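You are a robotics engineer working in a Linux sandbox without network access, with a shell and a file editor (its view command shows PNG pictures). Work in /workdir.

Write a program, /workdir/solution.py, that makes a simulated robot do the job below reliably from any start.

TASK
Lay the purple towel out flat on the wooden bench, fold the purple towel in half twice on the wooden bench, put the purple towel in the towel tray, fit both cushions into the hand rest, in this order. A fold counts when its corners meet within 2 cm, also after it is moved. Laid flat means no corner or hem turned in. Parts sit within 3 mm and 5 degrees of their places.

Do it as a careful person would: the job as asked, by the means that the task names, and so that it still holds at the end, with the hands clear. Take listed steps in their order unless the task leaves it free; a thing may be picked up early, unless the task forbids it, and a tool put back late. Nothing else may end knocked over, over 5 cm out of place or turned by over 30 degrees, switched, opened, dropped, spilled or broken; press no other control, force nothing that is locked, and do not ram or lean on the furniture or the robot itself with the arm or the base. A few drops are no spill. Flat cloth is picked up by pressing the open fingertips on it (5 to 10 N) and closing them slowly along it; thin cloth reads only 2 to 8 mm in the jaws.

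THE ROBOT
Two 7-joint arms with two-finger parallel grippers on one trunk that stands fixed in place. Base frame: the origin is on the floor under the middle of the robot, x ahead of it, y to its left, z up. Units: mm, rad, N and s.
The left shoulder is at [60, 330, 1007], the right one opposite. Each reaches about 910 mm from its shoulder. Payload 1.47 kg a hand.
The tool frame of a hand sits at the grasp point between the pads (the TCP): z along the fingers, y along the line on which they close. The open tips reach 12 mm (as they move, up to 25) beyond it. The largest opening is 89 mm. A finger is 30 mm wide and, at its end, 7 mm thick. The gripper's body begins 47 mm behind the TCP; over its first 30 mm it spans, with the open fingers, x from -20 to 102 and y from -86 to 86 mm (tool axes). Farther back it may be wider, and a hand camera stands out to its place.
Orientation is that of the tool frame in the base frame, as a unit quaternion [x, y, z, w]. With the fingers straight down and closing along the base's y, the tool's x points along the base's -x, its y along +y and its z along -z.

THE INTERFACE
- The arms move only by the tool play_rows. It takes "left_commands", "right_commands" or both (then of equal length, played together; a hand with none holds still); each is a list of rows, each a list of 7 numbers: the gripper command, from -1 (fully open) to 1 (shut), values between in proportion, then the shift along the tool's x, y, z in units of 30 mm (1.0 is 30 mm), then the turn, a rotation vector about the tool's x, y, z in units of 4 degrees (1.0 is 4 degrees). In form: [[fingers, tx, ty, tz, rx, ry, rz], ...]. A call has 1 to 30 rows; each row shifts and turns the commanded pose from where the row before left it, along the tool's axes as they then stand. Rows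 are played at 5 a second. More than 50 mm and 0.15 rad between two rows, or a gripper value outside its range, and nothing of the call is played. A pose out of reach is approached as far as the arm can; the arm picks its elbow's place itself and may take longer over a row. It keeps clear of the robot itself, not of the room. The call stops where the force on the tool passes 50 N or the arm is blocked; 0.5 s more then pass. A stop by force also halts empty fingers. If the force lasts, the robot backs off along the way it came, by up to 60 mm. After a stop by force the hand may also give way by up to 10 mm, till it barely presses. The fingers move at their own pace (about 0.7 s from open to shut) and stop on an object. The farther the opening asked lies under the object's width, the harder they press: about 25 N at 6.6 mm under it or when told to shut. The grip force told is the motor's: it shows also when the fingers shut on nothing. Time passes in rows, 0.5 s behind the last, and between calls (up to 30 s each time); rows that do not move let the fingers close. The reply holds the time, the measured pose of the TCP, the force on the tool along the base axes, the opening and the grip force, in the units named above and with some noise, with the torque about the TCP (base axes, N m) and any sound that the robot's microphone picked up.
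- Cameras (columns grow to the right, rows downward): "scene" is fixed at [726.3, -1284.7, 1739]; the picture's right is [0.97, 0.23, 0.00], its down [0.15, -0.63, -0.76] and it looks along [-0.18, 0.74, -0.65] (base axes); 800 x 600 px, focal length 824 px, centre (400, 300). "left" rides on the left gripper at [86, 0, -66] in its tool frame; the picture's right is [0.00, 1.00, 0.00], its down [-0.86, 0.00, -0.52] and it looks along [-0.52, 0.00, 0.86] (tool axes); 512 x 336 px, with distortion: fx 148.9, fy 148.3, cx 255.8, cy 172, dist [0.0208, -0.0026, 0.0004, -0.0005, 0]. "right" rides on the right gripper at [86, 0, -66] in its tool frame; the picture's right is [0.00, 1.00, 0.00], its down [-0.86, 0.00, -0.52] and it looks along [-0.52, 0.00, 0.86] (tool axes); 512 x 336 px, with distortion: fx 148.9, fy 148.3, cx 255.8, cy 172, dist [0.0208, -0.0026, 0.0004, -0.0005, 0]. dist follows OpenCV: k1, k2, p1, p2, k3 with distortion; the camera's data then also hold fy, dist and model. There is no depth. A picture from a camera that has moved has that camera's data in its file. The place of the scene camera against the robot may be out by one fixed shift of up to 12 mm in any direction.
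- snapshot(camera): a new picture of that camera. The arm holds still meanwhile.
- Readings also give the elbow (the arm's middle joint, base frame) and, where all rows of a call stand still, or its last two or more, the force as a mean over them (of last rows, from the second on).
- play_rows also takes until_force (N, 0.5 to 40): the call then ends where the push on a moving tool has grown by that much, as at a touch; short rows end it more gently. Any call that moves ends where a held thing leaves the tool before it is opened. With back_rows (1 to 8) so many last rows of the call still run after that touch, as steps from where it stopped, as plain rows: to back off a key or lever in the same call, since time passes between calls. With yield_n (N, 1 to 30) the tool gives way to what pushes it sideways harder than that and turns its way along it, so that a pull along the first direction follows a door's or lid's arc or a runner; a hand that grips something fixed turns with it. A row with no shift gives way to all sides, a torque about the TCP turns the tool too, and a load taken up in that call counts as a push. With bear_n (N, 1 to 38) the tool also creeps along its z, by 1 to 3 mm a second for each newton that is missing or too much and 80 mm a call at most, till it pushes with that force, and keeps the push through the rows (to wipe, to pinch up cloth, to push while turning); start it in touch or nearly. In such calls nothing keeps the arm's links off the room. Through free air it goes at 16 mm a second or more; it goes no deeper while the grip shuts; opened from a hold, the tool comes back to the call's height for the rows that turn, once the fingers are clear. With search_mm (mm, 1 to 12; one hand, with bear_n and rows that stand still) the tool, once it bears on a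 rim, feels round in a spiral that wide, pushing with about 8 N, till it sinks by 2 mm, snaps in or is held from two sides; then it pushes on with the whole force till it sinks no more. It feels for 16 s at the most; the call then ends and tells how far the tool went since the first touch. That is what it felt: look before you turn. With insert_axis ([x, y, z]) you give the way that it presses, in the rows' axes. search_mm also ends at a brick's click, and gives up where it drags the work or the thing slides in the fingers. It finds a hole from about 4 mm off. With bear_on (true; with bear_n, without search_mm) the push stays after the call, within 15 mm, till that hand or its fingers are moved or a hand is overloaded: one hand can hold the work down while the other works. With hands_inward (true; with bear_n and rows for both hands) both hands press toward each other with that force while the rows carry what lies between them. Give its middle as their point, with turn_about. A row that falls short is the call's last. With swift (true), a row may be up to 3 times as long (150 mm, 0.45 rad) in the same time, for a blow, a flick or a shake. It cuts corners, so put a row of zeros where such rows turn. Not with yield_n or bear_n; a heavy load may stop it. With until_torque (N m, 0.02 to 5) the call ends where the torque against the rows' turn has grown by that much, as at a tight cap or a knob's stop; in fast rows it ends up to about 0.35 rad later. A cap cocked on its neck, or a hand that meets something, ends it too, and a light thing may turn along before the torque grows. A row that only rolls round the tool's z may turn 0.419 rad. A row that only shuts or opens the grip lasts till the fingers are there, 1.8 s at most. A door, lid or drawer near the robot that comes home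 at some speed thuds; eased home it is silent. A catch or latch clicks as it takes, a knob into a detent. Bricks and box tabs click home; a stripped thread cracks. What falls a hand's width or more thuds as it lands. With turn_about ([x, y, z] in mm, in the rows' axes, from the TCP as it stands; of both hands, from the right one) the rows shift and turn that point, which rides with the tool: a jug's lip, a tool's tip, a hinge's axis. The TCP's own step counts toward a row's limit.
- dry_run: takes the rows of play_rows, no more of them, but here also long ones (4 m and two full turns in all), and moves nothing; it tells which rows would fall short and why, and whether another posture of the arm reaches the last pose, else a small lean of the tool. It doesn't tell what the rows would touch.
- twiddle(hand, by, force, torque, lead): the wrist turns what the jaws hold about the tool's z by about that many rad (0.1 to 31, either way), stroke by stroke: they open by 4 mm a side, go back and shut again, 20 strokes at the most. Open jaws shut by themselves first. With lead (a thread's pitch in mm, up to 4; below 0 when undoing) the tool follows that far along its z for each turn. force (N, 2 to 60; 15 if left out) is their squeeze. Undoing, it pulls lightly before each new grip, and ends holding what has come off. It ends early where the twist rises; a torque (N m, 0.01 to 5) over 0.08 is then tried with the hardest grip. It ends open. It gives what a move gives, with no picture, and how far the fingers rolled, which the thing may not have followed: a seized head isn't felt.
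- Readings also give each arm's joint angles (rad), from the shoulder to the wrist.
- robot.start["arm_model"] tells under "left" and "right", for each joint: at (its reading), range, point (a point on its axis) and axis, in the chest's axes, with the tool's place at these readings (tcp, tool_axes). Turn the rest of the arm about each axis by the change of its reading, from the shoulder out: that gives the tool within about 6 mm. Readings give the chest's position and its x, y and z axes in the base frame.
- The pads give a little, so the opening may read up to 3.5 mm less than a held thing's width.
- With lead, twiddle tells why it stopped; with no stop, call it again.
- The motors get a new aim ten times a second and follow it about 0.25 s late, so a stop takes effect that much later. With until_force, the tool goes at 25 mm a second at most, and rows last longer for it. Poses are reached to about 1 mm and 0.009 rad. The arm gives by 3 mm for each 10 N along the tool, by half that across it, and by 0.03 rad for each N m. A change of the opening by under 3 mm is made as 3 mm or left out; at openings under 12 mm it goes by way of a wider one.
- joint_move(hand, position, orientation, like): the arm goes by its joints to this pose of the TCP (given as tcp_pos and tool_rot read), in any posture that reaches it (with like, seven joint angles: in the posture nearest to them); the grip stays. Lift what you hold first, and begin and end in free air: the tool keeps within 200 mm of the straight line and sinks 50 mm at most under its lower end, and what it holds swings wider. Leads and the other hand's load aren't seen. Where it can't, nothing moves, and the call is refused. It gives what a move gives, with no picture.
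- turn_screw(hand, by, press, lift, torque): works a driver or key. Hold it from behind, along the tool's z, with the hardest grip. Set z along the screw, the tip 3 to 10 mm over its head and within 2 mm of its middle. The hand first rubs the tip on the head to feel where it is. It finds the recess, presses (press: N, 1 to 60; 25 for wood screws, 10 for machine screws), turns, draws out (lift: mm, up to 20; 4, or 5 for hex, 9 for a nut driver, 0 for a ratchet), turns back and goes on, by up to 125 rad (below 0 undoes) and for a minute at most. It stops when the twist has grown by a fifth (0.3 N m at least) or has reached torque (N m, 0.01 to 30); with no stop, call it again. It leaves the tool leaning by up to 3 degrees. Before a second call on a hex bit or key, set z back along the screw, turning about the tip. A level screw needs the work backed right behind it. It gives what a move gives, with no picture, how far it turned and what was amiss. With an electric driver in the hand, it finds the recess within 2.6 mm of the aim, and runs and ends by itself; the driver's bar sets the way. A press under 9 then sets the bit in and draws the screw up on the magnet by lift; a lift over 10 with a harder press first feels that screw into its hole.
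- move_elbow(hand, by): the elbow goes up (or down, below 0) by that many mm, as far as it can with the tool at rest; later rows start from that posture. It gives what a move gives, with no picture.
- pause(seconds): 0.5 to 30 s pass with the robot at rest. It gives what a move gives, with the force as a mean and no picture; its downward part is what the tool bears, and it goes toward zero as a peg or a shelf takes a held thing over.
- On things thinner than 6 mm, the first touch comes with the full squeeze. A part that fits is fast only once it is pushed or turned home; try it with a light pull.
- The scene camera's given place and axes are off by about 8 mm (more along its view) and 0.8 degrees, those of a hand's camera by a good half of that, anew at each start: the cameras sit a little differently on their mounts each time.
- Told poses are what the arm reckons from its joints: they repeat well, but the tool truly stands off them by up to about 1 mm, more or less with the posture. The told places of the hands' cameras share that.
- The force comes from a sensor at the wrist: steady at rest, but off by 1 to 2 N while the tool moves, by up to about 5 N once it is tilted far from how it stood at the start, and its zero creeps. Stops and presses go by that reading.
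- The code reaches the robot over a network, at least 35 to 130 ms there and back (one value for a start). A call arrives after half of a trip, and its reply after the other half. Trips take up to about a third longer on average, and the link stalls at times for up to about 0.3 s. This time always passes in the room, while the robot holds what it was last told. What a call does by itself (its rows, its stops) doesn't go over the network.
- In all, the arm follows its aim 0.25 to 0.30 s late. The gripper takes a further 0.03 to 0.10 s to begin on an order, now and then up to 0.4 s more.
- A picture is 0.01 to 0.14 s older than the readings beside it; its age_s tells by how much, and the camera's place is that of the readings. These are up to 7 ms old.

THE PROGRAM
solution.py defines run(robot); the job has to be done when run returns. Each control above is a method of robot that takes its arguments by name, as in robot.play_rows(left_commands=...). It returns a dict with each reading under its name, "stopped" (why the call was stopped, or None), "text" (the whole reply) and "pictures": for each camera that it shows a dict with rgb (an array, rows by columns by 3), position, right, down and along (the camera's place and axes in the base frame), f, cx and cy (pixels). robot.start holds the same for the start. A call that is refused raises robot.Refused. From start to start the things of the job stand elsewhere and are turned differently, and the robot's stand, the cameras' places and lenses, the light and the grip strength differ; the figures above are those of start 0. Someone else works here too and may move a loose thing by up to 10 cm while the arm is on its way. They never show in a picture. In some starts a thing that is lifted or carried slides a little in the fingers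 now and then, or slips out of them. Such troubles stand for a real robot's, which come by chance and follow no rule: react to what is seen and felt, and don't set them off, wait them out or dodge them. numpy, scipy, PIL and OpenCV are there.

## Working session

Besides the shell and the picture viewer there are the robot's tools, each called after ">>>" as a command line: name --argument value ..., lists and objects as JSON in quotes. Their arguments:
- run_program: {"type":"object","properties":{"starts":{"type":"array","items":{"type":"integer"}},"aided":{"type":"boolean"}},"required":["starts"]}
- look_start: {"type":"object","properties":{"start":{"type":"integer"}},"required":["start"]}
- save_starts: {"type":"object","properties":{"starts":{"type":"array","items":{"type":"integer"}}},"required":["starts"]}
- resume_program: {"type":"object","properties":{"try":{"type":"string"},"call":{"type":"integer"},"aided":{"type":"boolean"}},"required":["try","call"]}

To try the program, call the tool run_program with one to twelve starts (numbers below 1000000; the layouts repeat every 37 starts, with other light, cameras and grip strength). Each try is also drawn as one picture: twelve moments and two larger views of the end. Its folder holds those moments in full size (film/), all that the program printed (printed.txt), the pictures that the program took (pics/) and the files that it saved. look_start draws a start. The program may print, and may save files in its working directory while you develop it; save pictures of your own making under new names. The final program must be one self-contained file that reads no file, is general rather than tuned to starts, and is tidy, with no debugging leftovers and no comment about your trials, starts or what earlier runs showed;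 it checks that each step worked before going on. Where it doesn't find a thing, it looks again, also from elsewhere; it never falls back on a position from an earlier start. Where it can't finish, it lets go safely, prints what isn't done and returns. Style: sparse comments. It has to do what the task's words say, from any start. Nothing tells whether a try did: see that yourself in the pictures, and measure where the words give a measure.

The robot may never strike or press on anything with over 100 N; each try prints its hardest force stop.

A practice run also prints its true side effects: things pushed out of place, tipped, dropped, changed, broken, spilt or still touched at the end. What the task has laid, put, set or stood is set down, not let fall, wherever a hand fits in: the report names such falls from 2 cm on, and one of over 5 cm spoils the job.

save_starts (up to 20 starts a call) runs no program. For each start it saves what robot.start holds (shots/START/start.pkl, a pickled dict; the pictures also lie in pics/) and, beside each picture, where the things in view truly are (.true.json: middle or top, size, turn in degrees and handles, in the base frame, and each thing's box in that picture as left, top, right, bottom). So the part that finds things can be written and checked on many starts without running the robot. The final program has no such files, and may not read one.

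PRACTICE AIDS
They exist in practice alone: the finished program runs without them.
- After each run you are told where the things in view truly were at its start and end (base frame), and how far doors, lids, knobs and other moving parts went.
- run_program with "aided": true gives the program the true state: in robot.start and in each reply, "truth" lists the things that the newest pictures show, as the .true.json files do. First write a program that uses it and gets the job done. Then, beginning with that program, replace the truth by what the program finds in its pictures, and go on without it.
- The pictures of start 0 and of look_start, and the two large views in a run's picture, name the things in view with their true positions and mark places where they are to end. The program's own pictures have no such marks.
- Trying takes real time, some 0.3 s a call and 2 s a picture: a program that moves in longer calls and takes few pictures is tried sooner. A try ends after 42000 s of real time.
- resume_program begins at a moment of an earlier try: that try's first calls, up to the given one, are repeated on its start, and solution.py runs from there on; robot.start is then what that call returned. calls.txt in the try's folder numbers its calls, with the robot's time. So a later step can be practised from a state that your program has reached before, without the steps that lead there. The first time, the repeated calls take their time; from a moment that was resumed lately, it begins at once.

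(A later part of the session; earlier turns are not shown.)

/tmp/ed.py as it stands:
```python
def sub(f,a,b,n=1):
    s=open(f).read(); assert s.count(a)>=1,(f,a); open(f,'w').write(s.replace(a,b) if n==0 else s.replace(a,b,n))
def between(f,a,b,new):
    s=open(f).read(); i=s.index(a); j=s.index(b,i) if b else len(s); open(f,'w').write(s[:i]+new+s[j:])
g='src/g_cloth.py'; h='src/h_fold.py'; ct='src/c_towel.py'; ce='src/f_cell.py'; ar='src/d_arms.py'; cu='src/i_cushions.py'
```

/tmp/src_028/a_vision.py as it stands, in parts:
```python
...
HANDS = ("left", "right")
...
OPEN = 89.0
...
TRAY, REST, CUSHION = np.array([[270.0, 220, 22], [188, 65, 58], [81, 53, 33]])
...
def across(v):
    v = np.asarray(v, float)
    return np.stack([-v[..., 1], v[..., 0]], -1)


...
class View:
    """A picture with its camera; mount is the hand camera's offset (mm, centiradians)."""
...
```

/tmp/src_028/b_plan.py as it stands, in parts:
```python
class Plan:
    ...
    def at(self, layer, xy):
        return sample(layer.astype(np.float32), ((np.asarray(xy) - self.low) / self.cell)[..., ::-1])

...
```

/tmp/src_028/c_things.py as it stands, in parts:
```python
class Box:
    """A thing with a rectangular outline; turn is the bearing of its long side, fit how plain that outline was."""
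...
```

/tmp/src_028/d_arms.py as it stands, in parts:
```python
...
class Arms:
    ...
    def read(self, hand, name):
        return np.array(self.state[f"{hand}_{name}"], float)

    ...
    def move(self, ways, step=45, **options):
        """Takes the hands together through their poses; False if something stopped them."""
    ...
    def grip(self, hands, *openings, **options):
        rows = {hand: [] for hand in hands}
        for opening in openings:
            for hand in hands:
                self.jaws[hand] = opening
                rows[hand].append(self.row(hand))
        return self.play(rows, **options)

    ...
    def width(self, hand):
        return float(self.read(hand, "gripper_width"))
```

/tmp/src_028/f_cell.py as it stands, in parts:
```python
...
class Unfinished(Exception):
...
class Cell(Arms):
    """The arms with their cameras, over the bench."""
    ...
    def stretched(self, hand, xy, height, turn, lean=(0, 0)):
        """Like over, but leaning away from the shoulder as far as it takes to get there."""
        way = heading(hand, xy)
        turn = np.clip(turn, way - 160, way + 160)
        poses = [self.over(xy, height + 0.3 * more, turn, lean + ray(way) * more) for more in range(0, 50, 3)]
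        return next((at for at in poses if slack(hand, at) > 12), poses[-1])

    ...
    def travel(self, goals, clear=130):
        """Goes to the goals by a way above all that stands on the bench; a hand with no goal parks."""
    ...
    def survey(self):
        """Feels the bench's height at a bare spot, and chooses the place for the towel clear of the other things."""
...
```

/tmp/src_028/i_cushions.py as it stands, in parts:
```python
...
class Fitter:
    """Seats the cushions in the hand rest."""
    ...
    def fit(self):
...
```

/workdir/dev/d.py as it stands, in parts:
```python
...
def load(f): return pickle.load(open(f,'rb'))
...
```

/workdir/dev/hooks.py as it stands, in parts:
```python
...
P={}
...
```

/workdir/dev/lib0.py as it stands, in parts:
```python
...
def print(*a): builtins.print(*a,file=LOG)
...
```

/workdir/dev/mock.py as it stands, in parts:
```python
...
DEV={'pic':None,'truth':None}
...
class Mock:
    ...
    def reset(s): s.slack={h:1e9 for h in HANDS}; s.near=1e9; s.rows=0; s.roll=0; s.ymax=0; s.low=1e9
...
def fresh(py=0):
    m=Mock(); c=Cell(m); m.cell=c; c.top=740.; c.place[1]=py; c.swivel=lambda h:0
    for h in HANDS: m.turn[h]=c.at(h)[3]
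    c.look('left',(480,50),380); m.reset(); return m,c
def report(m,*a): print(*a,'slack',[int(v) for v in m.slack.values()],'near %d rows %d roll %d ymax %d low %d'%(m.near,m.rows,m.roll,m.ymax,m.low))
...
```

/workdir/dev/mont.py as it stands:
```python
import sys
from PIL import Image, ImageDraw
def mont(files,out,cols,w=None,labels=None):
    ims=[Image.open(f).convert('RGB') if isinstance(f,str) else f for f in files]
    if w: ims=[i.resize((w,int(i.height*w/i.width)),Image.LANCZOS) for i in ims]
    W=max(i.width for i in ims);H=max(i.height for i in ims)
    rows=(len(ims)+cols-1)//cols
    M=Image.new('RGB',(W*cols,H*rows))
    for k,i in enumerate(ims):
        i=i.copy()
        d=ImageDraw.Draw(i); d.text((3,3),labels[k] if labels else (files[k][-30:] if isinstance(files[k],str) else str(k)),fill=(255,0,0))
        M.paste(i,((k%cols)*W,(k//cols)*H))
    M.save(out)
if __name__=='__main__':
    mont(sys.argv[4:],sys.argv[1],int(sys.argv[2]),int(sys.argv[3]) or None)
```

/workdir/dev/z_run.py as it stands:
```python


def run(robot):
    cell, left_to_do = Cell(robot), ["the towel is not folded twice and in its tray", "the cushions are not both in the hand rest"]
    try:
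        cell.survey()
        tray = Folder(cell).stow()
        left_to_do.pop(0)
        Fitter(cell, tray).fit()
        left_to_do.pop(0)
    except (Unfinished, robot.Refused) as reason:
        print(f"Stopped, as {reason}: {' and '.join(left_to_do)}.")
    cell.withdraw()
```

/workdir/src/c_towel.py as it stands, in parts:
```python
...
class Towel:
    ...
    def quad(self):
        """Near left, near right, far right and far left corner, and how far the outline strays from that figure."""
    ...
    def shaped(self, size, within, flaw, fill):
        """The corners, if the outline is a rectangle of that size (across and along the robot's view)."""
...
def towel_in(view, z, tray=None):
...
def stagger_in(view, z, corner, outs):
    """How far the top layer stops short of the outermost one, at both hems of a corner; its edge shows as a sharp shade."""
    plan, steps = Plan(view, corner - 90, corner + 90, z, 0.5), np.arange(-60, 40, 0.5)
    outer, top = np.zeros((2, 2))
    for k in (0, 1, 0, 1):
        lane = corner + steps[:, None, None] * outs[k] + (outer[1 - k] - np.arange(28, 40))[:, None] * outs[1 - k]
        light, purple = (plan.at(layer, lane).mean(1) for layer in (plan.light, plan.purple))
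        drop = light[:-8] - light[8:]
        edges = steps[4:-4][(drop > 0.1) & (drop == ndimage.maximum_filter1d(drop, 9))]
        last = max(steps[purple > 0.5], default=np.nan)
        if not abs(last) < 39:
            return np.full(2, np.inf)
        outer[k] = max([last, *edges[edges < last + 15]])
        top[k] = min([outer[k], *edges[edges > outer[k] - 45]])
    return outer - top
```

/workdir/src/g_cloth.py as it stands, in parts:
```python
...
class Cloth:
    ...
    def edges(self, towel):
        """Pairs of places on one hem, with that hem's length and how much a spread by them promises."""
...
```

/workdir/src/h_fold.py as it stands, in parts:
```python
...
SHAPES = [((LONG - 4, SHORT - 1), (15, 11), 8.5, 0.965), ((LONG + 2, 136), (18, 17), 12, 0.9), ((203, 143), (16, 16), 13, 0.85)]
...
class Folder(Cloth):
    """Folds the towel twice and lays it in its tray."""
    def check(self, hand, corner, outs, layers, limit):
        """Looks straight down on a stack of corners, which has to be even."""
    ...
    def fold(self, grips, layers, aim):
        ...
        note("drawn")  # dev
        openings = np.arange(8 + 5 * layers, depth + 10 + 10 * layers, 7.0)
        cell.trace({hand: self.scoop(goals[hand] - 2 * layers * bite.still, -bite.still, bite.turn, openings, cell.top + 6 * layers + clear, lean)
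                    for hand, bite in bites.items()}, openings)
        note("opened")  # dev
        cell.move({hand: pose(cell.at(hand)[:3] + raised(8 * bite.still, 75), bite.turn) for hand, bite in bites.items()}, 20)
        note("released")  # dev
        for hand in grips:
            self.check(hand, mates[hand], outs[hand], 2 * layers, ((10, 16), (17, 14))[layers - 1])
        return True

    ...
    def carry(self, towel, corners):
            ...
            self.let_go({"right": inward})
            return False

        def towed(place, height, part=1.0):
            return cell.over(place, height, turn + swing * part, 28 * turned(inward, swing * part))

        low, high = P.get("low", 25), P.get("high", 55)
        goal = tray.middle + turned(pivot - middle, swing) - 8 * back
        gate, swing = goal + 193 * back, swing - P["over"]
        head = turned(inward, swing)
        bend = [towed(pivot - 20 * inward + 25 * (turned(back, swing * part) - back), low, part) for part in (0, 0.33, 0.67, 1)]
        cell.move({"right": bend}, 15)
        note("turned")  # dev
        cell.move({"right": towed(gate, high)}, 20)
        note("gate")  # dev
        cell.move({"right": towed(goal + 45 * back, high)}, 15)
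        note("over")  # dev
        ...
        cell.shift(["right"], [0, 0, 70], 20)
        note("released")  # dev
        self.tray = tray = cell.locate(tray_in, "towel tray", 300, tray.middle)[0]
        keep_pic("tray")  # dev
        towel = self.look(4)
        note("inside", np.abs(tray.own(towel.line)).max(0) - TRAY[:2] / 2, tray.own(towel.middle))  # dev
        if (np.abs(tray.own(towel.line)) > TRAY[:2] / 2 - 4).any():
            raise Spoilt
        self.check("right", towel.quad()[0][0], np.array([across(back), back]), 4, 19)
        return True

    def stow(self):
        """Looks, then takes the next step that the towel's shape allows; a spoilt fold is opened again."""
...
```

```bash
cd /workdir && cat src/a_vision.py src/b_plan.py src/c_things.py
```

```text
"""Flatten a towel, fold it twice, put it in its tray, then seat two cushions in a hand rest."""
from itertools import product

import cv2
import numpy as np
from scipy import ndimage
from scipy.optimize import least_squares
from scipy.spatial.transform import Rotation

HANDS = ("left", "right")
SHOULDER = {"left": np.array([60.0, 330, 1007]), "right": np.array([60.0, -330, 1007])}
SIDE = {"left": 1, "right": -1}
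OPEN = 89.0
LONG, SHORT = 400.0, 280.0
# From a short hem to its first stripe, at the plain end and at the end with the white band.
FIRST_STRIPE = (90, 99)
TRAY, REST, CUSHION = np.array([[270.0, 220, 22], [188, 65, 58], [81, 53, 33]])
POCKET, POCKET_STEP, PAD_LEVEL = np.array([85.5, 56.5]), 46.0, 25.0
LENS = np.array([86.4, 0.0, -67.0])
LENS_AXES = np.array([[0, 1, 0], [-0.8558, 0, -0.5173], [-0.5173, 0, 0.8558]]).T
# Outline of one open finger in the tool frame: two ends, outward side, number of probes.
FINGER_EDGES = [
    ((15.07, -46.5, 11.5), (15.07, -50.0, 11.5), (0, 0, 1), 3),
    ((11.0, -44.53, 11.63), (-11.0, -44.53, 11.63), (0, 1, 0), 8),
    ((-14.21, -44.48, 8.0), (-14.21, -44.48, -20.0), (0, 1, 0), 8),
    ((16.03, -51.33, 10.0), (16.03, -51.33, -1.0), (0, -1, 0), 6),
    ((8.27, -58.14, -6.0), (8.27, -58.14, -17.0), (0, -1, 0), 6),
    ((8.53, -63.31, -32.98), (8.62, -71.05, -40.89), (0, -1, 1), 8),
]
OUTLINE_BIAS = np.array([0, -0.2, 2.2, 0.6, -0.1, 0])


def unit(v):
    v = np.asarray(v, float)
    return v / np.maximum(np.linalg.norm(v, axis=-1, keepdims=True), 1e-9)


def norm(v):
    return np.linalg.norm(v, axis=-1)


def ray(degrees):
    a = np.radians(degrees)
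    return np.stack([np.cos(a), np.sin(a)], -1)


def bearing(v):
    v = np.asarray(v, float)
    return np.degrees(np.arctan2(v[..., 1], v[..., 0]))


def wrap(degrees, period=360):
    return (degrees + period / 2) % period - period / 2


def across(v):
    v = np.asarray(v, float)
    return np.stack([-v[..., 1], v[..., 0]], -1)


def turned(v, degrees):
    return v[..., :1] * ray(degrees) + v[..., 1:] * ray(np.add(degrees, 90))


def raised(xy, z):
    xy = np.asarray(xy, float)[..., :2]
    return np.concatenate([xy, np.broadcast_to(z, xy.shape[:-1])[..., None]], -1)


def disc(radius):
    return cv2.getStructuringElement(cv2.MORPH_ELLIPSE, (2 * radius + 1,) * 2)


def sample(image, uv):
    at = [uv[..., 1], uv[..., 0]]
    if image.ndim == 2:
        return ndimage.map_coordinates(image, at, order=1, mode="nearest")
    return np.stack([sample(image[..., k], uv) for k in range(image.shape[2])], -1)


class View:
    """A picture with its camera; mount is the hand camera's offset (mm, centiradians)."""

    def __init__(self, picture, mount=None):
        self.rgb = picture["rgb"].astype(np.float32)
        self.focal = np.array([picture["f"], picture.get("fy", picture["f"])])
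        self.centre = np.array([picture["cx"], picture["cy"]])
        self.dist = np.array(picture.get("dist", np.zeros(5)), float)
        self.axes = np.array([picture[k] for k in ("right", "down", "along")], float).T
        self.place = np.array(picture["position"], float)
        if mount is not None:
            self.place = self.place + self.axes @ mount[:3]
            self.axes = self.axes @ Rotation.from_rotvec(mount[3:] / 100).as_matrix()

    def project(self, points):
        q = (points - self.place) @ self.axes
        depth = np.maximum(q[..., 2], 1e-3)
        u, v = np.clip(q[..., 0] / depth, -2.5, 2.5), np.clip(q[..., 1] / depth, -2.5, 2.5)
        k1, k2, p1, p2, k3 = self.dist
        r = u * u + v * v
        gain = 1 + r * (k1 + r * (k2 + r * k3))
        bent = [u * gain + 2 * p1 * u * v + p2 * (r + 2 * u * u), v * gain + p1 * (r + 2 * v * v) + 2 * p2 * u * v]
        return np.stack(bent, -1) * self.focal + self.centre

    def to_plane(self, uv, z):
        q = ((np.asarray(uv, float) - self.centre) / self.focal).reshape(-1, 1, 2)
        q = cv2.undistortPoints(q, np.eye(3), self.dist).reshape(np.shape(uv))
        d = raised(q, 1.0) @ self.axes.T
        return (self.place + d * ((z - self.place[2]) / np.minimum(d[..., 2:], -1e-3)))[..., :2]

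    def inside(self, uv, margin=1):
        h, w = self.rgb.shape[:2]
        return (uv >= margin).all(-1) & (uv[..., 0] < w - 1 - margin) & (uv[..., 1] < h - 1 - margin)


def finger_probes():
    rows = []
    for a, b, out, count in FINGER_EDGES:
        for mirror in ((1, 1, 1), (1, -1, 1)):
            for p in np.linspace(a, b, count):
                rows.append(np.array([p, unit(np.subtract(b, a)), out]) * mirror)
    return np.moveaxis(np.array(rows), 1, 0)


def edge_normals(view, points, along, out):
    uv = view.project(points)
    n = unit(across(view.project(points + 0.1 * along) - uv))
    return uv, n * np.sign((n * (view.project(points + 0.1 * out) - uv)).sum(-1))[..., None]


def strongest_rise(image, uv, n, span):
    """Place and size of the steepest rise of image along each normal."""
    steps = np.arange(-span - 1, span + 1.01, 0.25)
    profile = sample(image, uv[:, None] + steps[:, None] * n[:, None])
    rise = profile[:, 8:] - profile[:, :-8]
    best = rise.argmax(1)
    j, i = np.clip(best, 2, rise.shape[1] - 3), np.arange(len(uv))
    a, b, c = rise[i, j - 2], rise[i, j], rise[i, j + 2]
    shift = steps[j + 4] + 0.5 * np.clip(0.5 * (a - c) / np.minimum(a - 2 * b + c, -1e-6), -1, 1)
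    return uv + shift[:, None] * n, np.where(best == j, b, 0)


def calibrate(picture):
    """Mount offset of a hand camera from the outline of its open fingers."""
    own = dict(picture, position=LENS, right=LENS_AXES[:, 0], down=LENS_AXES[:, 1], along=LENS_AXES[:, 2])
    points, along, out = finger_probes()
    view = View(own)
    light = np.clip((cv2.GaussianBlur(view.rgb.max(2), (0, 0), 1.0) - 55) / 40, 0, 1)
    grey = cv2.GaussianBlur(view.rgb.mean(2), (0, 0), 0.7)
    _, n = edge_normals(view, points, along, out)
    side = np.arange(-10, 10.1, 1.25)
    shifts = np.stack(np.meshgrid(side, side, np.arange(-18, 18.1, 2)), -1).reshape(-1, 3)
    uv = view.project(points - (shifts @ LENS_AXES.T)[:, None])
    score = (sample(light, uv + 2.5 * n) - sample(light, uv - 2.5 * n)).mean(1)
    mount = np.r_[shifts[score.argmax()], 0, 0, 0]
    for span in (4, 3, 2):
        uv, n = edge_normals(View(own, mount), points, along, out)
        found, rise = strongest_rise(grey, uv, n, span)
        good = (rise > 15) & view.inside(uv, 3)

        def misfit(m):
            off = ((View(own, m).project(points) - found) * n).sum(1)
            return np.r_[off[good] / 0.25, m[:3] / 5, m[3:] / 0.5]

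        mount = least_squares(misfit, mount, loss="soft_l1").x
    return mount - OUTLINE_BIAS


class Plan:
    """A view flattened onto a level plane. Rows run along x, columns along y."""

    def __init__(self, view, low, high, z, cell=1.0):
        self.low, self.cell, self.z = np.array(low, float), cell, z
        axes = [np.arange(a, b, cell) for a, b in zip(low, high)]
        self.xy = np.stack(np.meshgrid(*axes, indexing="ij"), -1)
        uv = view.project(raised(self.xy, z)).astype(np.float32)
        self.seen = view.inside(uv)
        self.rgb = cv2.remap(cv2.GaussianBlur(view.rgb, (0, 0), 0.6), uv, None, cv2.INTER_LINEAR)
        log = np.log(self.rgb + 8)
        self.light = log[..., 1]
        tint = log[..., [2, 0]] - log[..., 1:2] - wood_tint(view)
        self.blue, self.red = tint[..., 0], tint[..., 1]
        lit = self.seen & (self.rgb.max(2) > 45)
        self.wood = lit & (np.abs(self.blue) < 0.11) & (np.abs(self.red) < 0.08)
        self.purple = lit & (self.blue > 0.42) & (self.red < 0.06) & (self.red > -0.16)
        self.pink = lit & (self.blue > 0.22) & (self.red > 0.09)
        self.grey = lit & (np.abs(self.blue - 0.29) < 0.12) & (self.red < -0.09)
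        self.gold = lit & (self.blue < -0.11)
        self.glint = lit & (self.rgb[..., 1] > 225) & (self.rgb[..., 2] < 215)

    def at(self, layer, xy):
        return sample(layer.astype(np.float32), ((np.asarray(xy) - self.low) / self.cell)[..., ::-1])

    def outline(self, mask):
        """Anticlockwise outline of the largest blob, a point a millimetre."""
        found, _ = cv2.findContours(mask.astype(np.uint8), cv2.RETR_EXTERNAL, cv2.CHAIN_APPROX_NONE)
        line = max(found, key=cv2.contourArea)[:, 0, ::-1] * self.cell + self.low
        line = ndimage.gaussian_filter1d(line, 1.2, axis=0, mode="wrap")
        if cv2.contourArea(line.astype(np.float32), True) < 0:
            line = line[::-1]
        line = np.vstack([line, line[:1]])
        arc = np.r_[0, np.cumsum(norm(np.diff(line, axis=0)))]
        return np.stack([np.interp(np.arange(0, arc[-1], 1.0), arc, c) for c in line.T], -1)


def wood_tint(view):
    log = np.log(cv2.blur(view.rgb, (3, 3))[::3, ::3].reshape(-1, 3) + 8)
    tint = log[:, [2, 0]] - log[:, 1:2]
    mode = np.array([-0.34, 0.2])
    for radius in (0.18, 0.1, 0.06, 0.05):
        near = tint[(norm(tint - mode) < radius) & (log[:, 1] > 4)]
        if len(near) > 50:
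            mode = np.median(near, 0)
    return mode


def blobs(mask, least):
    """Masks of the connected parts with at least so many cells, largest first."""
    count, labels, stats, _ = cv2.connectedComponentsWithStats(mask.astype(np.uint8))
    order = sorted(range(1, count), key=lambda k: -stats[k, cv2.CC_STAT_AREA])
    return [labels == k for k in order if stats[k, cv2.CC_STAT_AREA] >= least]


def opened(mask, radius):
    return cv2.morphologyEx(mask.astype(np.uint8), cv2.MORPH_OPEN, disc(radius)) > 0


def closed(mask, radius):
    return cv2.morphologyEx(mask.astype(np.uint8), cv2.MORPH_CLOSE, disc(radius)) > 0


def grown(mask, radius):
    return cv2.dilate(mask.astype(np.uint8), disc(radius)) > 0


def fit_line(points):
    """Middle, direction (first to last point) and scatter of points along a line."""
    middle = points.mean(0)
    _, spread, axes = np.linalg.svd(points - middle, full_matrices=False)
    return middle, axes[0] * np.sign(axes[0] @ (points[-1] - points[0]) + 1e-9), spread[1] / len(points) ** 0.5


def crossing(p, d, q, e):
    return p + d * ((q - p) @ across(e)) / (d @ across(e))


class Box:
    """A thing with a rectangular outline; turn is the bearing of its long side, fit how plain that outline was."""

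    def __init__(self, middle, turn, size, height, fit=0.0):
        self.middle, self.turn, self.size, self.height, self.fit = np.array(middle), turn, np.array(size), height, fit

    def own(self, xy):
        return turned(xy - self.middle, -self.turn)

    def gap(self, xy):
        return norm(np.maximum(np.abs(self.own(xy)) - self.size / 2, 0))

    def settled(self, plan, rectangles):
        """The box shifted to where each (layer, middle, half size) is higher inside its sides than outside."""
        outs = np.repeat(ray(np.arange(4) * 90), 15, 0)
        square = outs + across(outs) * np.tile(np.linspace(-0.75, 0.75, 15), 4)[:, None]
        best, grid = np.r_[self.middle, self.turn], np.array(list(product(range(-4, 5), repeat=3)))
        for step in (2.0, 0.7, 0.25):
            trials, score = best + grid * step * (1, 1, 0.7), 0
            for layer, middle, half in rectangles:
                inner, outer = (plan.at(layer, trials[:, None, :2] + turned(middle + square * half + outs * off, trials[:, 2:]))
                                for off in (-1.2, 1.2))
                score += np.nan_to_num(np.tanh(inner - outer)).mean(1) / len(rectangles)
            best = trials[np.argmax(score - 1e-4 * norm(grid))]
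        return Box(best[:2], best[2], self.size, self.height, score.max())


def boxes_in(plan, mask, height, least):
    """The smallest rectangles round the blobs of a mask, largest first."""
    found = []
    for blob in blobs(mask, least / plan.cell ** 2):
        middle, size, turn = cv2.minAreaRect(plan.xy[blob].astype(np.float32))
        found.append(Box(middle, turn + 90 * (size[1] > size[0]), sorted(size, reverse=True), height))
    return found


def close_plan(view, box, top):
    reach = norm(box.size) / 2 + 20
    return Plan(view, box.middle - reach, box.middle + reach, top + box.height, 0.7)


def tray_in(view, top):
    plan = Plan(view, (150, -900), (1000, 100), top + TRAY[2], 2.0)
    for box in boxes_in(plan, closed(opened(plan.grey, 1), 2), TRAY[2], 15000):
        if (np.abs(box.size - TRAY[:2]) < 22).all():
            plan = close_plan(view, box, top)
            box = Box(box.middle, box.turn, TRAY[:2], TRAY[2])
            return box.settled(plan, [(ndimage.gaussian_filter(plan.grey * 2.5, 3), 0, box.size / 2)])


def rest_in(view, top):
    """The hand rest, from the edges of its frame and pockets that no cushion hides."""
    plan = Plan(view, (350, -900), (1050, 100), top + REST[2], 3.0)
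    looks = ((plan.gold | plan.glint) + 0.6 * plan.pink - plan.wood).astype(np.float32)
    offsets = np.moveaxis(np.mgrid[-34:35, -34:35], 0, -1) * plan.cell
    shapes = [Box((0, 0), turn, REST[:2], REST[2]).gap(offsets) == 0 for turn in range(0, 180, 4)]
    match = np.array([cv2.filter2D(looks, -1, shape / shape.sum()) for shape in shapes])
    best = np.unravel_index(match.argmax(), match.shape)
    box = Box(plan.xy[best[1:]], 4.0 * best[0], REST[:2], REST[2])
    if match.max() < 0.45 or plan.gold[box.gap(plan.xy) < 5].sum() < 40:
        return None
    plan = close_plan(view, box, top)
    light = np.where(grown(opened(plan.pink | (plan.rgb.max(2) < 60), 3), 3), np.nan, plan.light)
    pockets = [(-4 * light, (side * POCKET_STEP, 0), POCKET / 2) for side in (-1, 1)]
    return box.settled(plan, [(3 * light - 5 * plan.blue, 0, box.size / 2)] + pockets)


def cushion_at(view, top, guess):
    """The cushion near a guess, from the outline of its pad, which looks wider from aside."""
    box = Box(guess.middle, guess.turn, CUSHION[:2], guess.height)
    plan = close_plan(view, box, top)
    slants = (np.outer([1, -1], box.own(view.place[:2])) - box.size / 2) / (view.place[2] - plan.z)
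    ahead, behind = box.size / 2 + np.interp(slants, [-1.1, -0.4, 0, 0.8], [3.4, 0.2, 0.6, 8.6])
    return box.settled(plan, [(ndimage.gaussian_filter(plan.pink * 2.0, 2), (ahead - behind) / 2, (ahead + behind) / 2)])


def cushions_in(view, top, base):
    plan = Plan(view, (250, -900), (1050, 100), top + base + PAD_LEVEL, 1.5)
    return boxes_in(plan, opened(plan.pink, 3), base + PAD_LEVEL, 1000)
```

```bash
cd /workdir && cat src/i_cushions.py; cat dev/mock.py; cat /tmp/v6.py
```

```text
SEAT = REST[2] - 8.5
CARRY = SEAT + CUSHION[2] + 14


class Grip:
    """A way to move a level cushion between two places: held across or lengthwise, the fingers leaning along their pads."""

    def __init__(self, top, places, lengthwise, lean, sides):
        self.top, self.places, self.lengthwise, self.lean, self.sides = top, list(places), lengthwise, lean, sides
        self.width = CUSHION[1 - lengthwise] - 4
        self.opening = min(self.width + 17, OPEN)
        self.offset = np.zeros(2)

    def pose(self, end, base=None, above=0.0):
        """The hand's pose at the first or the second place, with the cushion's base this high over the bench."""
        box = self.places[end]
        base = box.height - PAD_LEVEL if base is None else base
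        turn = wrist_turn("right", box.middle, box.turn + 90 * self.lengthwise + self.sides[end], 360)
        level = self.top + base + above + 16 + 9 * np.sin(np.radians(self.lean)) + self.offset[1]
        at = pose(raised(box.middle - ray(turn) * self.offset[0], level), turn, ray(turn) * self.lean)
        return shifted(at, -frame(at)[:, 2] * tip_length(self.width))

    def cost(self, others):
        half, tip = self.opening / 2, tip_length(self.opening)
        hull = [(x * wide, half + out, tip - back) for wide, out, back in ((15, 7, 0), (9, 14, 18), (9, 24, 48)) for x in (-1, 1)]
        hull = np.array(hull + [(-20, half + 42, -47), (20, half + 42, -47), (102, 25, -47), (-42, 40, -77)])
        hull = np.vstack([hull, hull * (1, -1, 1)])
        cost = self.lean + 15 * self.lengthwise
        for end, place in enumerate(self.places):
            at, high = self.pose(end), self.pose(end, CARRY)
            points = at[:3] + hull @ frame(at).T
            for box in others:
                if box is not place and box.height > place.height - 10:
                    cost += 5 * np.maximum(5 - box.gap(points[:, :2]), 0) @ (points[:, 2] < self.top + box.height + 10)
            twist = abs(high[3] - heading("right", high))
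            cost += 40 * max(3 - slack("right", high), 0) + 0.03 * twist + 3 * max(twist - 125, 0)
        return cost


class Fitter:
    """Seats the cushions in the hand rest."""

    def __init__(self, cell, tray):
        self.cell, self.tray = cell, tray
        self.rest = self.home = None
        self.seated = []

    def lying(self, view):
        """The cushions on top of the rest."""
        found = cushions_in(view, self.cell.top, SEAT)
        return [cushion_at(view, self.cell.top, box) for box in found if self.rest.gap(box.middle) < 5]

    def loose(self, view):
        """All that shows of cushions on the bench, and those of them that show whole."""
        cell, spots = self.cell, [self.rest.middle - (110, 0)] + OVERVIEWS
        while True:
            eye, shrink = view.place[:2], 1 - SEAT / (view.place[2] - cell.top - PAD_LEVEL)
            found = [box for box in cushions_in(view, cell.top, 0) if self.rest.gap(eye + (box.middle - eye) * shrink) > 5]
            whole = [box for box in found if (np.abs(box.size - CUSHION[:2] - 3) < 11).all()]
            keep_pic("loose")  # dev
            if whole:
                return found, whole
            if not spots:
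                raise Unfinished("no cushion is in sight that lies pad up")
            view = cell.look("right", spots.pop(0), 300)

    def take(self, cushions, goal, others):
        """Picks up the cushion that is easiest to bring to the goal; gives the grip, or None if it is not in the hand."""
        cell = self.cell
        ways = product(cushions, (0, 1), range(0, 46, 5), product((0, 180), repeat=2))
        grip = min((Grip(cell.top, (box, goal), *way) for box, *way in ways), key=lambda grip: grip.cost(others))
        note("grip", grip.lengthwise, grip.lean, grip.sides, round(grip.cost(others)))  # dev
        cell.jaws["right"] = OPEN
        cell.travel({"right": grip.pose(0, above=75)})
        seen = cushion_at(cell.picture("right"), cell.top, grip.places[0])
        keep_pic("hover")  # dev
        note("seen", seen.middle, round(seen.turn, 1), round(seen.fit, 2), grip.places[0].own(seen.middle))  # dev
        if seen.fit < 0.5:
            return None
        grip.places[0], cell.jaws["right"] = seen, grip.opening
        if cell.move({"right": grip.pose(0, above=45)}, 8) and cell.move({"right": grip.pose(0)}, until_force=8):
            cell.grip(["right"], grip.width - 12)
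        note("closed")  # dev
        if self.holds(grip):
            # Leaning fingers push the cushion ahead a little as they shut.
            grip.offset = np.array([grip.lean / 20 + 0.7 * grip.lengthwise, self.height(grip, 0)])
            cell.move({"right": grip.pose(0, CARRY)}, 25)
            return grip
        self.release(grip)

    def holds(self, grip):
        return -9 < self.cell.width("right") - grip.width < 3

    def release(self, grip):
        self.cell.grip(["right"], grip.width + 7)
        self.cell.shift(["right"], [0, 0, 30], 10)
        note("released")  # dev

    def lower(self, grip, end):
        """Carries the cushion over one of its places and down till it touches; gives how high it then is over that place."""
        cell = self.cell
        cell.move({"right": [grip.pose(end, CARRY), grip.pose(end, above=24)]}, 25)
        note("above")  # dev
        if self.holds(grip):
            cell.move({"right": grip.pose(end, above=-9)}, 3, until_force=4)
        note("touch", round(self.height(grip, end), 1))  # dev
        note("touch")  # dev
        return self.height(grip, end)

    def height(self, grip, end):
        return self.cell.at("right")[2] - grip.pose(end)[2]

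    def insert(self, grip):
        """Lowers the cushion into its pocket, feeling for it if it meets the rim; if that fails, takes it back."""
        cell = self.cell
        if 3.5 < self.lower(grip, 1) < 20 and self.holds(grip):
            down = frame(cell.at("right")).T @ (0, 0, -1)
            cell.grip(["right"], *[cell.jaws["right"]] * 3, bear_n=9, search_mm=6, insert_axis=down.tolist())
            note("search", round(self.height(grip, 1), 1))  # dev
            note("search")  # dev
        if not -6 < self.height(grip, 1) < 5.5 and self.holds(grip):
            cell.move({"right": grip.pose(1, CARRY)}, 25)
            self.lower(grip, 0)
        self.release(grip)

    def sits(self, cushion, pockets):
        """Presses a cushion home with the shut fingers and feels from its height whether it is in."""
        if any(norm(cushion.middle - place) < 6 for place in self.seated):
            return True
        if all(norm(cushion.middle - pocket.middle) > 14 for pocket in pockets):
            return False
        cell, way = self.cell, heading("right", cushion.middle)
        for lean in range(0, 46, 5):
            edge = 15 * ray(-lean) * (lean > 0)
            home = cell.over(cushion.middle + ray(way) * edge[0], SEAT + CUSHION[2] - edge[1], way, ray(way) * lean)
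            if slack("right", shifted(home, [0, 0, 30])) > 3:
                break
        cell.jaws["right"] = 0
        cell.travel({"right": shifted(home, [0, 0, 25])})
        cell.move({"right": shifted(home, [0, 0, -12])}, 3, until_force=10)
        proud = cell.at("right")[2] - home[2] + 0.3 * cell.read("right", "contact_force")[2]
        note("proud", round(proud, 1), lean)  # dev
        note("pressed")  # dev
        cell.shift(["right"], [0, 0, 30], 15)
        if -8 < proud < 3:
            self.seated.append(cushion.middle)
        return -8 < proud < 3

    def fit(self):
        cell = self.cell
        for _ in range(P.get("rounds", 12)):
            rest, view = cell.locate(rest_in, "hand rest", REST[2] + 170, self.rest and self.rest.middle)
            self.rest = rest
            pockets = [Box(rest.middle + side * POCKET_STEP * ray(rest.turn), rest.turn, POCKET, SEAT + PAD_LEVEL) for side in (-1, 1)]
            lying = self.lying(view)
            note("pockets", rest.middle, round(rest.turn, 1), round(rest.fit, 2), [(rest.own(f.middle), round(wrap(f.turn - rest.turn, 180), 1), round(f.fit, 2)) for f in lying])  # dev
            keep_pic("rest")  # dev
            others = lying + [self.tray, Box(rest.middle, rest.turn, REST[:2] + (0, 8), REST[2])]
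            astray = [cushion for cushion in lying if not self.sits(cushion, pockets)]
            if astray:
                grip = self.take(astray, self.home, others)
                if grip:
                    self.lower(grip, 1)
                    self.release(grip)
            elif len(lying) == 2:
                return True
            else:
                free = [pocket for pocket in pockets if all(pocket.gap(cushion.middle) > 0 for cushion in lying)]
                found, whole = self.loose(view)
                grip = self.take(whole, max(free, key=lambda pocket: norm(pocket.middle - SHOULDER["right"][:2])), others + found)
                if grip:
                    self.home = grip.places[0]
                    self.insert(grip)
        return False
exec(open('/workdir/dev/d.py').read())
np.set_printoptions(precision=0, suppress=True, linewidth=200, legacy='1.25')
DEV={'pic':None,'truth':None}
def keep(*a): pass
close_up=snap=shot=note_towel=keep_pic=keep
class Mock:
    class Refused(Exception): pass
    def __init__(s):
        s.start=load('/workdir/shots/0/start.pkl'); s.st=dict(s.start); s.held=4.0; s.reset(); s.turn={h:0. for h in HANDS}; s.slip=None
    def reset(s): s.slack={h:1e9 for h in HANDS}; s.near=1e9; s.rows=0; s.roll=0; s.ymax=0; s.low=1e9
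    def snapshot(s,camera): return {'pictures':{camera:s.start['pictures'][camera]}}
    def joint_move(s,**k): return s.st
    move_elbow=joint_move
    def play_rows(s,**k):
        s.st=dict(s.st,stopped=None); n=max(len(k.get(h+'_commands',[])) for h in HANDS); assert 1<=n<=30
        for i in range(n):
            s.rows+=1; W={}
            for h in HANDS:
                R=Rotation.from_quat(s.st[h+'_tool_rot']); p=np.array(s.st[h+'_tcp_pos'])
                if h+'_commands' in k:
                    r=np.array(k[h+'_commands'][i]); assert norm(r[1:4])*30<=50 and np.radians(norm(r[4:])*4)<=0.15,r
                    p=p+R.apply(r[1:4]*30); R=R*Rotation.from_rotvec(r[4:]*4,degrees=True)
                    s.st[h+'_tcp_pos']=p; s.st[h+'_tool_rot']=R.as_quat()
                    s.st[h+'_gripper_width']=max((1-r[0])/2*89,0 if s.slip==h and p[2]>900 else s.held)
                M=R.as_matrix(); s.turn[h]+=wrap(bearing(M[:2,0])-s.turn[h]); roll=s.turn[h]-heading(h,p)
                s.st[h+'_joint angles']=[0,0,0,0,0,0,np.radians(roll)*SIDE[h]]; s.roll=max(s.roll,abs(roll))
                s.slack[h]=min(s.slack[h],slack(h,s.cell.at(h))); slack(h,s.cell.at(h))<5 and print(h,s.cell.at(h)); W[h]=np.array([p,p-100*M[:,2],p-247*M[:,2],p+M@LENS])
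                s.low=min(s.low,min((p+M@[a*15,b*(s.st[h+'_gripper_width']/2+7),tip_length(s.st[h+'_gripper_width'])])[2] for a in (-1,1) for b in (-1,1)))
            s.near=min(s.near,norm(W['left'][:,None]-W['right']).min()); s.ymax=max(s.ymax,W['left'][2,1])
        return s.st
def fresh(py=0):
    m=Mock(); c=Cell(m); m.cell=c; c.top=740.; c.place[1]=py; c.swivel=lambda h:0
    for h in HANDS: m.turn[h]=c.at(h)[3]
    c.look('left',(480,50),380); m.reset(); return m,c
def report(m,*a): print(*a,'slack',[int(v) for v in m.slack.values()],'near %d rows %d roll %d ymax %d low %d'%(m.near,m.rows,m.roll,m.ymax,m.low))
if __name__=='__main__':
  for f in sys.argv[1:]:
    p,t,mm=load(f); tw=towel_in(View(p,mm),745)
    for py,slip in ((0,None),(110,None),(0,'left'),(0,'right')):
        m,c=fresh(py); k=Folder(c); k.heaped=f.endswith('01.pkl'); m.slip=slip
        k.open_up(tw); report(m,f[5:],py,slip,k.spreads)
  for py in (0,110):
    m,c=fresh(py); k=Folder(c); C=np.array([[425,200],[425,-200],[705,-200],[705,200.]])+(0,py)
    k.fold_forward(C); report(m,'fold1'); m.reset(); C[2:,0]=565; k.fold_across(C); report(m,'fold2'); C[[0,3],1]=py
    for mid in ((378,-354),(506,-558),(378,-558),(506,-354)):
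        m.reset(); m.held=15; k.carry(C,Box(mid,8,TRAY[:2],22)); report(m,'carry',mid)
__name__='x'
exec(open('/tmp/v5.py').read())
R={}
for name,tag,v,z,O,outs,step,spread in cases(['027','028']):
    if tag in ('bench','2l'): continue
    R.setdefault(tag,[]).append('%s %s %s'%(name.split()[0][2:],step,stagger_in(v,z,O+(5,-7),outs)))
import re
for k in R:
    print(k); L=[re.sub(r'\[ +','[',re.sub(r' +',' ',x.replace('.',''))).ljust(24) for x in R[k]]
    for i in range(0,len(L),6): print('  ',*L[i:i+6])
ims=[];labs=[]
for f in sorted(glob.glob('/workdir/runs/028*/p*_tray.pkl')):
    p,t,m=load(f); v=View(p,m); tray=tray_in(v,740); tw=towel_in(v,760,tray); C=np.array(thing(t,'purple towel')[0]['own_corners'],float)
    print(f[17:25],np.abs(tray.own(tw.line)).max(0)-TRAY[:2]/2,tw.quad()[0][0]-(C[:,0].min(),C[:,1].max()),tray.middle-thing(t,'towel tray')[0]['centre'][:2])
    ims.append(draw(tw,t)); labs.append(f[17:25])
mont(ims,'/workdir/view/a.png',5,260,labs)
```

```bash
cd /workdir && cat /tmp/v5.py; cat dev/d.py; python3 /tmp/v6.py 2>&1 | head -40
```

```text
exec(open('/workdir/dev/d.py').read())
np.set_printoptions(precision=0,legacy='1.25')
def cases(runs):
  for r in runs:
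    for f in sorted(glob.glob('/workdir/runs/%s*/c*_released[12][lr].pkl'%r))+sorted(glob.glob('/workdir/runs/%s*/p*_stack.pkl'%r)):
        d=load(f); p,t,m=d[:3]; v=View(p,m); C=np.array(thing(t,'purple towel')[0]['own_corners'],float)
        tag=f[-6:-4] if 'released' in f else 'tray' if C[:,1].mean()<-235 and C[:,0].mean()<420 and 'p01' not in f else 'bench'
        if v.place[2]>950: continue
        if tag[0]=='1':
            idx=np.argsort(norm(C[:,:2]-d[3][:2]))[:2]; outs=np.array([[-1,0],[0,1 if tag=='1l' else -1.]]); z=751
        else:
            idx=np.arange(4); outs=np.array([[-1,0],[0,-1.]]) if tag!='tray' else np.array([[0,1.],[-1,0]]); z=758 if tag!='tray' else 762
        if tag=='tray': outs=turned(outs,wrap(thing(t,'towel tray')[0]['yaw']+90,180))
        S=C[idx]; S=S[np.argsort(S[:,2])]; O=(S[:,:2]@outs.T).max(0)
        yield f[14:].split('/')[0].replace('start','')+' '+tag, tag, v, z, O@outs, outs, O-S[-1,:2]@outs.T, norm(S[:,None,:2]-S[:,:2]).max()
if __name__=='__main__':
  ims=[];labs=[]
  for name,tag,v,z,O,outs,step,spread in cases(sys.argv[2:]):
    if tag not in sys.argv[1].split(','): continue
    a,b=np.meshgrid(np.arange(-55,15,0.4),np.arange(15,-55,-0.4))
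    uv=v.project(raised(O+a[...,None]*outs[0]+b[...,None]*outs[1],z)).astype(np.float32)
    im=cv2.remap(v.rgb,uv[...,0],uv[...,1],cv2.INTER_CUBIC); im=np.clip(im*170/np.median(im[80:,:90,2]),0,255).astype(np.uint8)
    ims.append(Image.fromarray(im)); labs.append('%s %d,%d'%(name,*step))
  mont(ims,'/workdir/view/a.png',9,175,labs)
import sys,glob,pickle,os,json
sys.path.insert(0,'/workdir/dev')
for f in sorted(glob.glob('/workdir/src/[a-y]_*.py')): exec(compile(open(f).read(),f,'exec'))
P={}
def note(*a): pass
from PIL import Image
from mont import mont
np.set_printoptions(precision=2, suppress=True, linewidth=200)
def load(f): return pickle.load(open(f,'rb'))
def rect(v,c,half,z,res=0.5,yaw=0):
    hx,hy=(half,half) if np.isscalar(half) else half
    a,b=np.meshgrid(np.arange(-hx,hx,res),np.arange(hy,-hy,-res))
    Q=raised(np.array(c[:2])+a[...,None]*ray(yaw)+b[...,None]*ray(yaw+90),z)
    uv=v.project(Q).astype(np.float32)
    return np.clip(cv2.remap(v.rgb,uv[...,0],uv[...,1],cv2.INTER_CUBIC),0,255).astype(np.uint8)
def thing(t,n): return [o for o in t if o['name']==n]
def draw(t,truth=None,size=None,extra=()):
    pl=t.plan; im=np.clip(pl.rgb,0,255).astype(np.uint8)
    k=1.0
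    im=np.ascontiguousarray(im[::-1,::-1]); H,W=im.shape[:2]
    def px(p): q=(np.array(p[:2])-pl.low)/pl.cell; return int(round(W-1-q[1])),int(round(H-1-q[0]))
    for p in t.line[::2]:
        x,y=px(p); im[np.clip(y,0,H-1),np.clip(x,0,W-1)]=(255,0,0)
    for tp in t.tips:
        cv2.circle(im,px(tp.point),3,(0,255,0),1)
        if tp.sure>0.2: cv2.line(im,px(tp.point),px(tp.point+tp.hems[tp.long]*60*tp.sure),(0,160,0),3)
        cv2.putText(im,'%.2f %d'%(tp.grade,tp.angle),tuple(np.add(px(tp.point+tp.out*18),(-25,0)).tolist()),0,0.4,(0,0,0),1,cv2.LINE_AA)
        cv2.putText(im,'%d %d'%tuple(tp.runs),tuple(np.add(px(tp.point+tp.out*18),(-25,12)).tolist()),0,0.35,(0,0,120),1,cv2.LINE_AA)
    if truth:
        for o in thing(truth,'purple towel'):
            for i,c in enumerate(o['own_corners']):
                cv2.drawMarker(im,px(c),(0,0,255),cv2.MARKER_CROSS,7); cv2.putText(im,str(i),px(c),0,0.4,(0,255,255),1)
    for p in extra: cv2.circle(im,px(p),12,(255,255,0),4)
    return Image.fromarray(im)
1l
   7_0 [2 6] [0 4]          7_12 [0 7] [0 0]         7_13 [7 7] [8 0]         7_14 [20 4] [22 28]      7_19 [10 2] [12 0]       7_21 [3 8] [0 0]        
   7_24 [28 0] [25 0]       7_3 [7 0] [4 0]          7_34 [7 5] [10 0]        7_5 [0 12] [10 0]        7_8 [8 3] [8 0]          8_11 [0 4] [0 0]        
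   8_16 [0 0] [0 0]         8_18 [0 7] [2 0]         8_2 [0 3] [0 0]          8_20 [0 3] [0 0]         8_22 [0 2] [2 0]         8_25 [0 5] [0 0]        
   8_29 [0 7] [0 0]         8_4 [0 8] [0 0]          8_7 [0 5] [0 0]          8_9 [0 5] [0 0]         
1r
   7_0 [7 0] [2 0]          7_12 [9 0] [4 0]         7_13 [17 1] [15 0]       7_14 [13 8] [16 9]       7_19 [4 4] [6 2]         7_21 [10 4] [16 0]      
   7_24 [5 8] [8 10]        7_3 [9 0] [10 0]         7_34 [20 0] [21 0]       7_5 [2 1] [1 0]          7_8 [6 1] [10 2]         8_11 [3 1] [1 1]        
   8_16 [10 0] [16 4]       8_18 [3 0] [1 0]         8_2 [0 0] [2 2]          8_20 [0 2] [0 2]         8_22 [4 0] [2 2]         8_25 [0 0] [2 0]        
   8_29 [0 2] [0 1]         8_4 [0 0] [0 0]          8_7 [0 1] [0 0]          8_9 [1 2] [0 0]         
tray
   7_12 [5 18] [20 18]      7_13 [0 30] [4 32]       7_14 [37 14] [40 1]      7_19 [0 23] [6 24]       7_21 [0 19] [2 17]       7_24 [0 26] [4 26]      
   7_3 [5 25] [10 28]       7_5 [0 19] [0 20]        7_8 [0 28] [30 30]       8_11 [14 19] [14 18]     8_18 [6 19] [5 18]       8_2 [0 13] [28 0]       
   8_20 [34 14] [40 2]      8_22 [13 13] [24 16]     8_25 [8 19] [4 16]       8_29 [7 21] [5 18]       8_4 [7 14] [8 14]        8_7 [22 17] [30 18]     
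   8_9 [20 16] [18 18]     
_start11 [-32. -15.] [21. -6.] [-0. -0.]
_start18 [-33.  -9.] [16. -5.] [1. 1.]
_start2/ [-37.   3.] [6. 5.] [-0. -0.]
_start20 [-33.  -5.] [ 5. -1.] [-1. -1.]
_start22 [-31. -19.] [15. -4.] [-0.  1.]
_start25 [-33. -28.] [25. -2.] [-1.  1.]
_start29 [-34. -23.] [30. -3.] [-2. -1.]
_start4/ [-44. -11.] [18. -5.] [-4.  0.]
_start7/ [-29. -10.] [17. -1.] [-2. -1.]
_start9/ [-32. -13.] [18. -5.] [-0.  1.]
```

```bash
cd /workdir && cat > /tmp/e.py <<'EOF'
exec(open('/tmp/ed.py').read())
sub(ct,'''    """How far the top layer stops short of the outermost one, at both hems of a corner; its edge shows as a sharp shade."""''',
'''    """How far the top layer stops short of the outermost one, at a corner's short and long hem; its edge shows as a sharp shade."""''')
sub(ct,"outer[k] = max([last, *edges[edges < last + 15]])","outer[k] = max([last, *edges[edges < last + (15, 3)[k]]])")
sub(h,"self.check(hand, mates[hand], outs[hand], 2 * layers, ((10, 16), (17, 14))[layers - 1])",
"self.check(hand, mates[hand], outs[hand][::-1] if layers == 1 else outs[hand], 2 * layers, ((16, 10), (17, 14))[layers - 1])")
sub(h,'self.check("right", towel.quad()[0][0], np.array([across(back), back]), 4, 19)','self.check("right", towel.quad()[0][0] + 15 * across(back), np.array([across(back), back]), 4, 19)')
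sub(h,'swing - P["over"]','swing - P.get("over", 10)')
s=open(ce).read()
s+='''
    def withdraw(self):
        """Sets down whatever is still held and parks both hands."""
        for hand in HANDS:
            if self.width(hand) > self.jaws[hand] + 1.2:
                self.move({hand: self.stretched(hand, self.at(hand)[:2], 5, self.at(hand)[3])}, 5, until_force=4)
                self.grip([hand], min(self.width(hand) + 25, OPEN))
        self.travel({})
'''
open(ce,'w').write(s)
sub(cu,"                return True\n            else:\n                free","                return\n            else:\n                free")
sub(cu,"        return False\n\x00","") if False else None
s=open(cu).read(); assert s.endswith("        return False\n"); open(cu,'w').write(s[:-len("        return False\n")]+'        raise Unfinished("a cushion would not go in")\n')
open('src/z_run.py','w').write('''

def run(robot):
    cell, undone = Cell(robot), ["the towel is not folded twice and in its tray", "the cushions are not both in the hand rest"]
    try:
        cell.survey()
        tray = Folder(cell).stow()
        undone.pop(0)
        Fitter(cell, tray).fit()
    except (Unfinished, robot.Refused) as reason:
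        print(f"Stopped ({reason}): {', and '.join(undone)}.")
    cell.withdraw()
''')
EOF
python3 /tmp/e.py
sed -i 's/yield f\[14:\]/outs=outs[::-1]\n        O=O[::-1]\n        yield f[14:]/' /tmp/v5.py
python3 /tmp/v6.py 2>&1 | head -15
cat > /tmp/m.py <<'EOF'
__name__='x'
exec(open('/workdir/dev/mock.py').read())
DEV['calls']=0
for f in sorted(glob.glob('/workdir/runs/027_start3/v0*.pkl')):
    p,t,mm=load(f); w=towel_in(View(p,mm),750)
    if w.shaped(*SHAPES[1]) is not None: tw=w
Folder.look=lambda s,*a: tw
Cell.locate=lambda s,f,n,h,hint=None: (Box(hint,8,TRAY[:2],22),None)
for (py,dx),depth in zip(((35,0),(20,25),(110,0)),(62,71,62)):
    P.update(aside=30,over=10,strict=1e9,depth=depth,skew=6)
    m,c=fresh(py); k=Folder(c); C=np.array([[425,200],[425,-200],[705,-200],[705,200.]])+(dx,py)
    def t(f,*a):
        try: print(f(*a),end=' ')
        except Spoilt: print('spoilt',end=' ')
    stagger_in=lambda *a: np.zeros(2)
    t(k.fold_forward,tw,C); report(m,'fold1'); m.reset(); C[2:,0]=565+dx; m.held=10; t(k.fold_across,tw,C); report(m,'fold2'); C[[0,3],1]=py
    for mid in ((378,-354),(506,-558),(378,-558)):
        m.reset(); m.held=15; k.tray=Box(mid,8,TRAY[:2],22); t(k.carry,tw,C); report(m,'carry')
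        m.reset(); k.check('right',np.array(mid)+(-100,70.),np.array([[-1,0],[0,1.]]),4,19); report(m,'check'); print(c.at('right'))
    m.reset(); c.withdraw(); report(m,'withdraw')
EOF
python3 /tmp/m.py
```

```text
1l
   7_0 [6 2] [4 0]          7_12 [7 0] [0 0]         7_13 [7 7] [0 8]         7_14 [4 20] [28 22]      7_19 [2 10] [0 12]       7_21 [8 3] [0 0]        
   7_24 [0 28] [0 25]       7_3 [0 7] [0 4]          7_34 [5 7] [0 10]        7_5 [12 0] [0 10]        7_8 [3 8] [0 8]          8_11 [4 0] [0 0]        
   8_16 [0 0] [0 0]         8_18 [7 0] [0 2]         8_2 [3 0] [0 0]          8_20 [3 0] [0 0]         8_22 [2 0] [0 2]         8_25 [5 0] [0 0]        
   8_29 [7 0] [0 0]         8_4 [8 0] [0 0]          8_7 [5 0] [0 0]          8_9 [5 0] [0 0]         
1r
   7_0 [0 7] [0 2]          7_12 [0 9] [0 4]         7_13 [1 17] [0 15]       7_14 [8 13] [9 16]       7_19 [4 4] [2 6]         7_21 [4 10] [0 16]      
   7_24 [8 5] [10 8]        7_3 [0 9] [0 10]         7_34 [0 20] [0 21]       7_5 [1 2] [0 1]          7_8 [1 6] [2 10]         8_11 [1 3] [1 1]        
   8_16 [0 10] [4 16]       8_18 [0 3] [0 1]         8_2 [0 0] [2 2]          8_20 [2 0] [2 0]         8_22 [0 4] [2 2]         8_25 [0 0] [0 2]        
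   8_29 [2 0] [1 0]         8_4 [0 0] [0 0]          8_7 [1 0] [0 0]          8_9 [2 1] [0 0]         
tray
   7_12 [18 5] [18 8]       7_13 [30 0] [32 4]       7_14 [14 37] [10 32]     7_19 [23 0] [24 6]       7_21 [19 0] [17 2]       7_24 [26 0] [26 4]      
   7_3 [25 5] [28 10]       7_5 [19 0] [20 0]        7_8 [28 0] [inf inf]     8_11 [19 14] [18 14]     8_18 [19 6] [18 5]       8_2 [13 0] [0 28]       
   8_20 [14 34] [2 34]      8_22 [13 13] [18 10]     8_25 [19 8] [16 4]       8_29 [21 7] [18 5]       8_4 [14 7] [14 8]        8_7 [17 22] [20 20]     
   8_9 [16 20] [18 18]     
True fold1 slack [52, 37] near 211 rows 63 roll 124 ymax 216 low 751
True fold2 slack [8, 128] near 211 rows 65 roll 124 ymax 226 low 755
spoilt carry slack [117, 85] near 298 rows 107 roll 64 ymax 205 low 738
check slack [117, 374] near 622 rows 5 roll 22 ymax 205 low 805
[ 192. -281.  825.   -2.    0.   -0.]
spoilt carry slack [117, 85] near 380 rows 110 roll 64 ymax 205 low 738
check slack [117, 161] near 772 rows 5 roll 31 ymax 205 low 805
[ 320. -485.  825.   -2.    0.   -0.]
spoilt carry slack [117, 85] near 380 rows 113 roll 64 ymax 205 low 738
check slack [117, 250] near 803 rows 5 roll 47 ymax 205 low 805
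[ 192. -485.  825.   -2.    0.   -0.]
withdraw slack [117, 461] near 705 rows 9 roll 47 ymax 205 low 850
True fold1 slack [26, 17] near 227 rows 60 roll 121 ymax 201 low 751
left [ 474. -183.  780.    0.   -0.   12.]
left [ 474. -183.  780.    0.   -0.   12.]
left [ 474. -183.  780.    0.   -0.   12.]
left [ 474. -183.  780.    0.   -0.   12.]
True fold2 slack [4, 128] near 227 rows 65 roll 121 ymax 211 low 754
spoilt carry slack [100, 64] near 298 rows 114 roll 66 ymax 205 low 738
check slack [117, 380] near 622 rows 5 roll 22 ymax 205 low 808
[ 192. -281.  825.   -2.   -0.    0.]
spoilt carry slack [117, 64] near 397 rows 115 roll 66 ymax 205 low 738
check slack [117, 169] near 772 rows 5 roll 31 ymax 205 low 808
[ 320. -485.  825.   -2.    0.    0.]
spoilt carry slack [117, 64] near 397 rows 119 roll 66 ymax 205 low 739
check slack [117, 260] near 803 rows 5 roll 47 ymax 205 low 808
[ 192. -485.  825.   -2.    0.    0.]
withdraw slack [117, 461] near 705 rows 9 roll 47 ymax 205 low 853
True fold1 slack [61, 13] near 227 rows 60 roll 131 ymax 292 low 751
True fold2 slack [55, 128] near 227 rows 65 roll 131 ymax 301 low 754
spoilt carry slack [117, 53] near 284 rows 109 roll 57 ymax 205 low 738
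check slack [117, 374] near 622 rows 5 roll 22 ymax 205 low 805
[ 192. -281.  825.   -2.    0.   -0.]
spoilt carry slack [117, 53] near 310 rows 114 roll 57 ymax 205 low 738
check slack [117, 161] near 772 rows 5 roll 31 ymax 205 low 805
[ 320. -485.  825.   -2.   -0.   -0.]
spoilt carry slack [117, 53] near 310 rows 116 roll 57 ymax 205 low 738
check slack [117, 250] near 803 rows 5 roll 47 ymax 205 low 805
[ 192. -485.  825.   -2.    0.   -0.]
withdraw slack [117, 461] near 705 rows 9 roll 47 ymax 205 low 850
```

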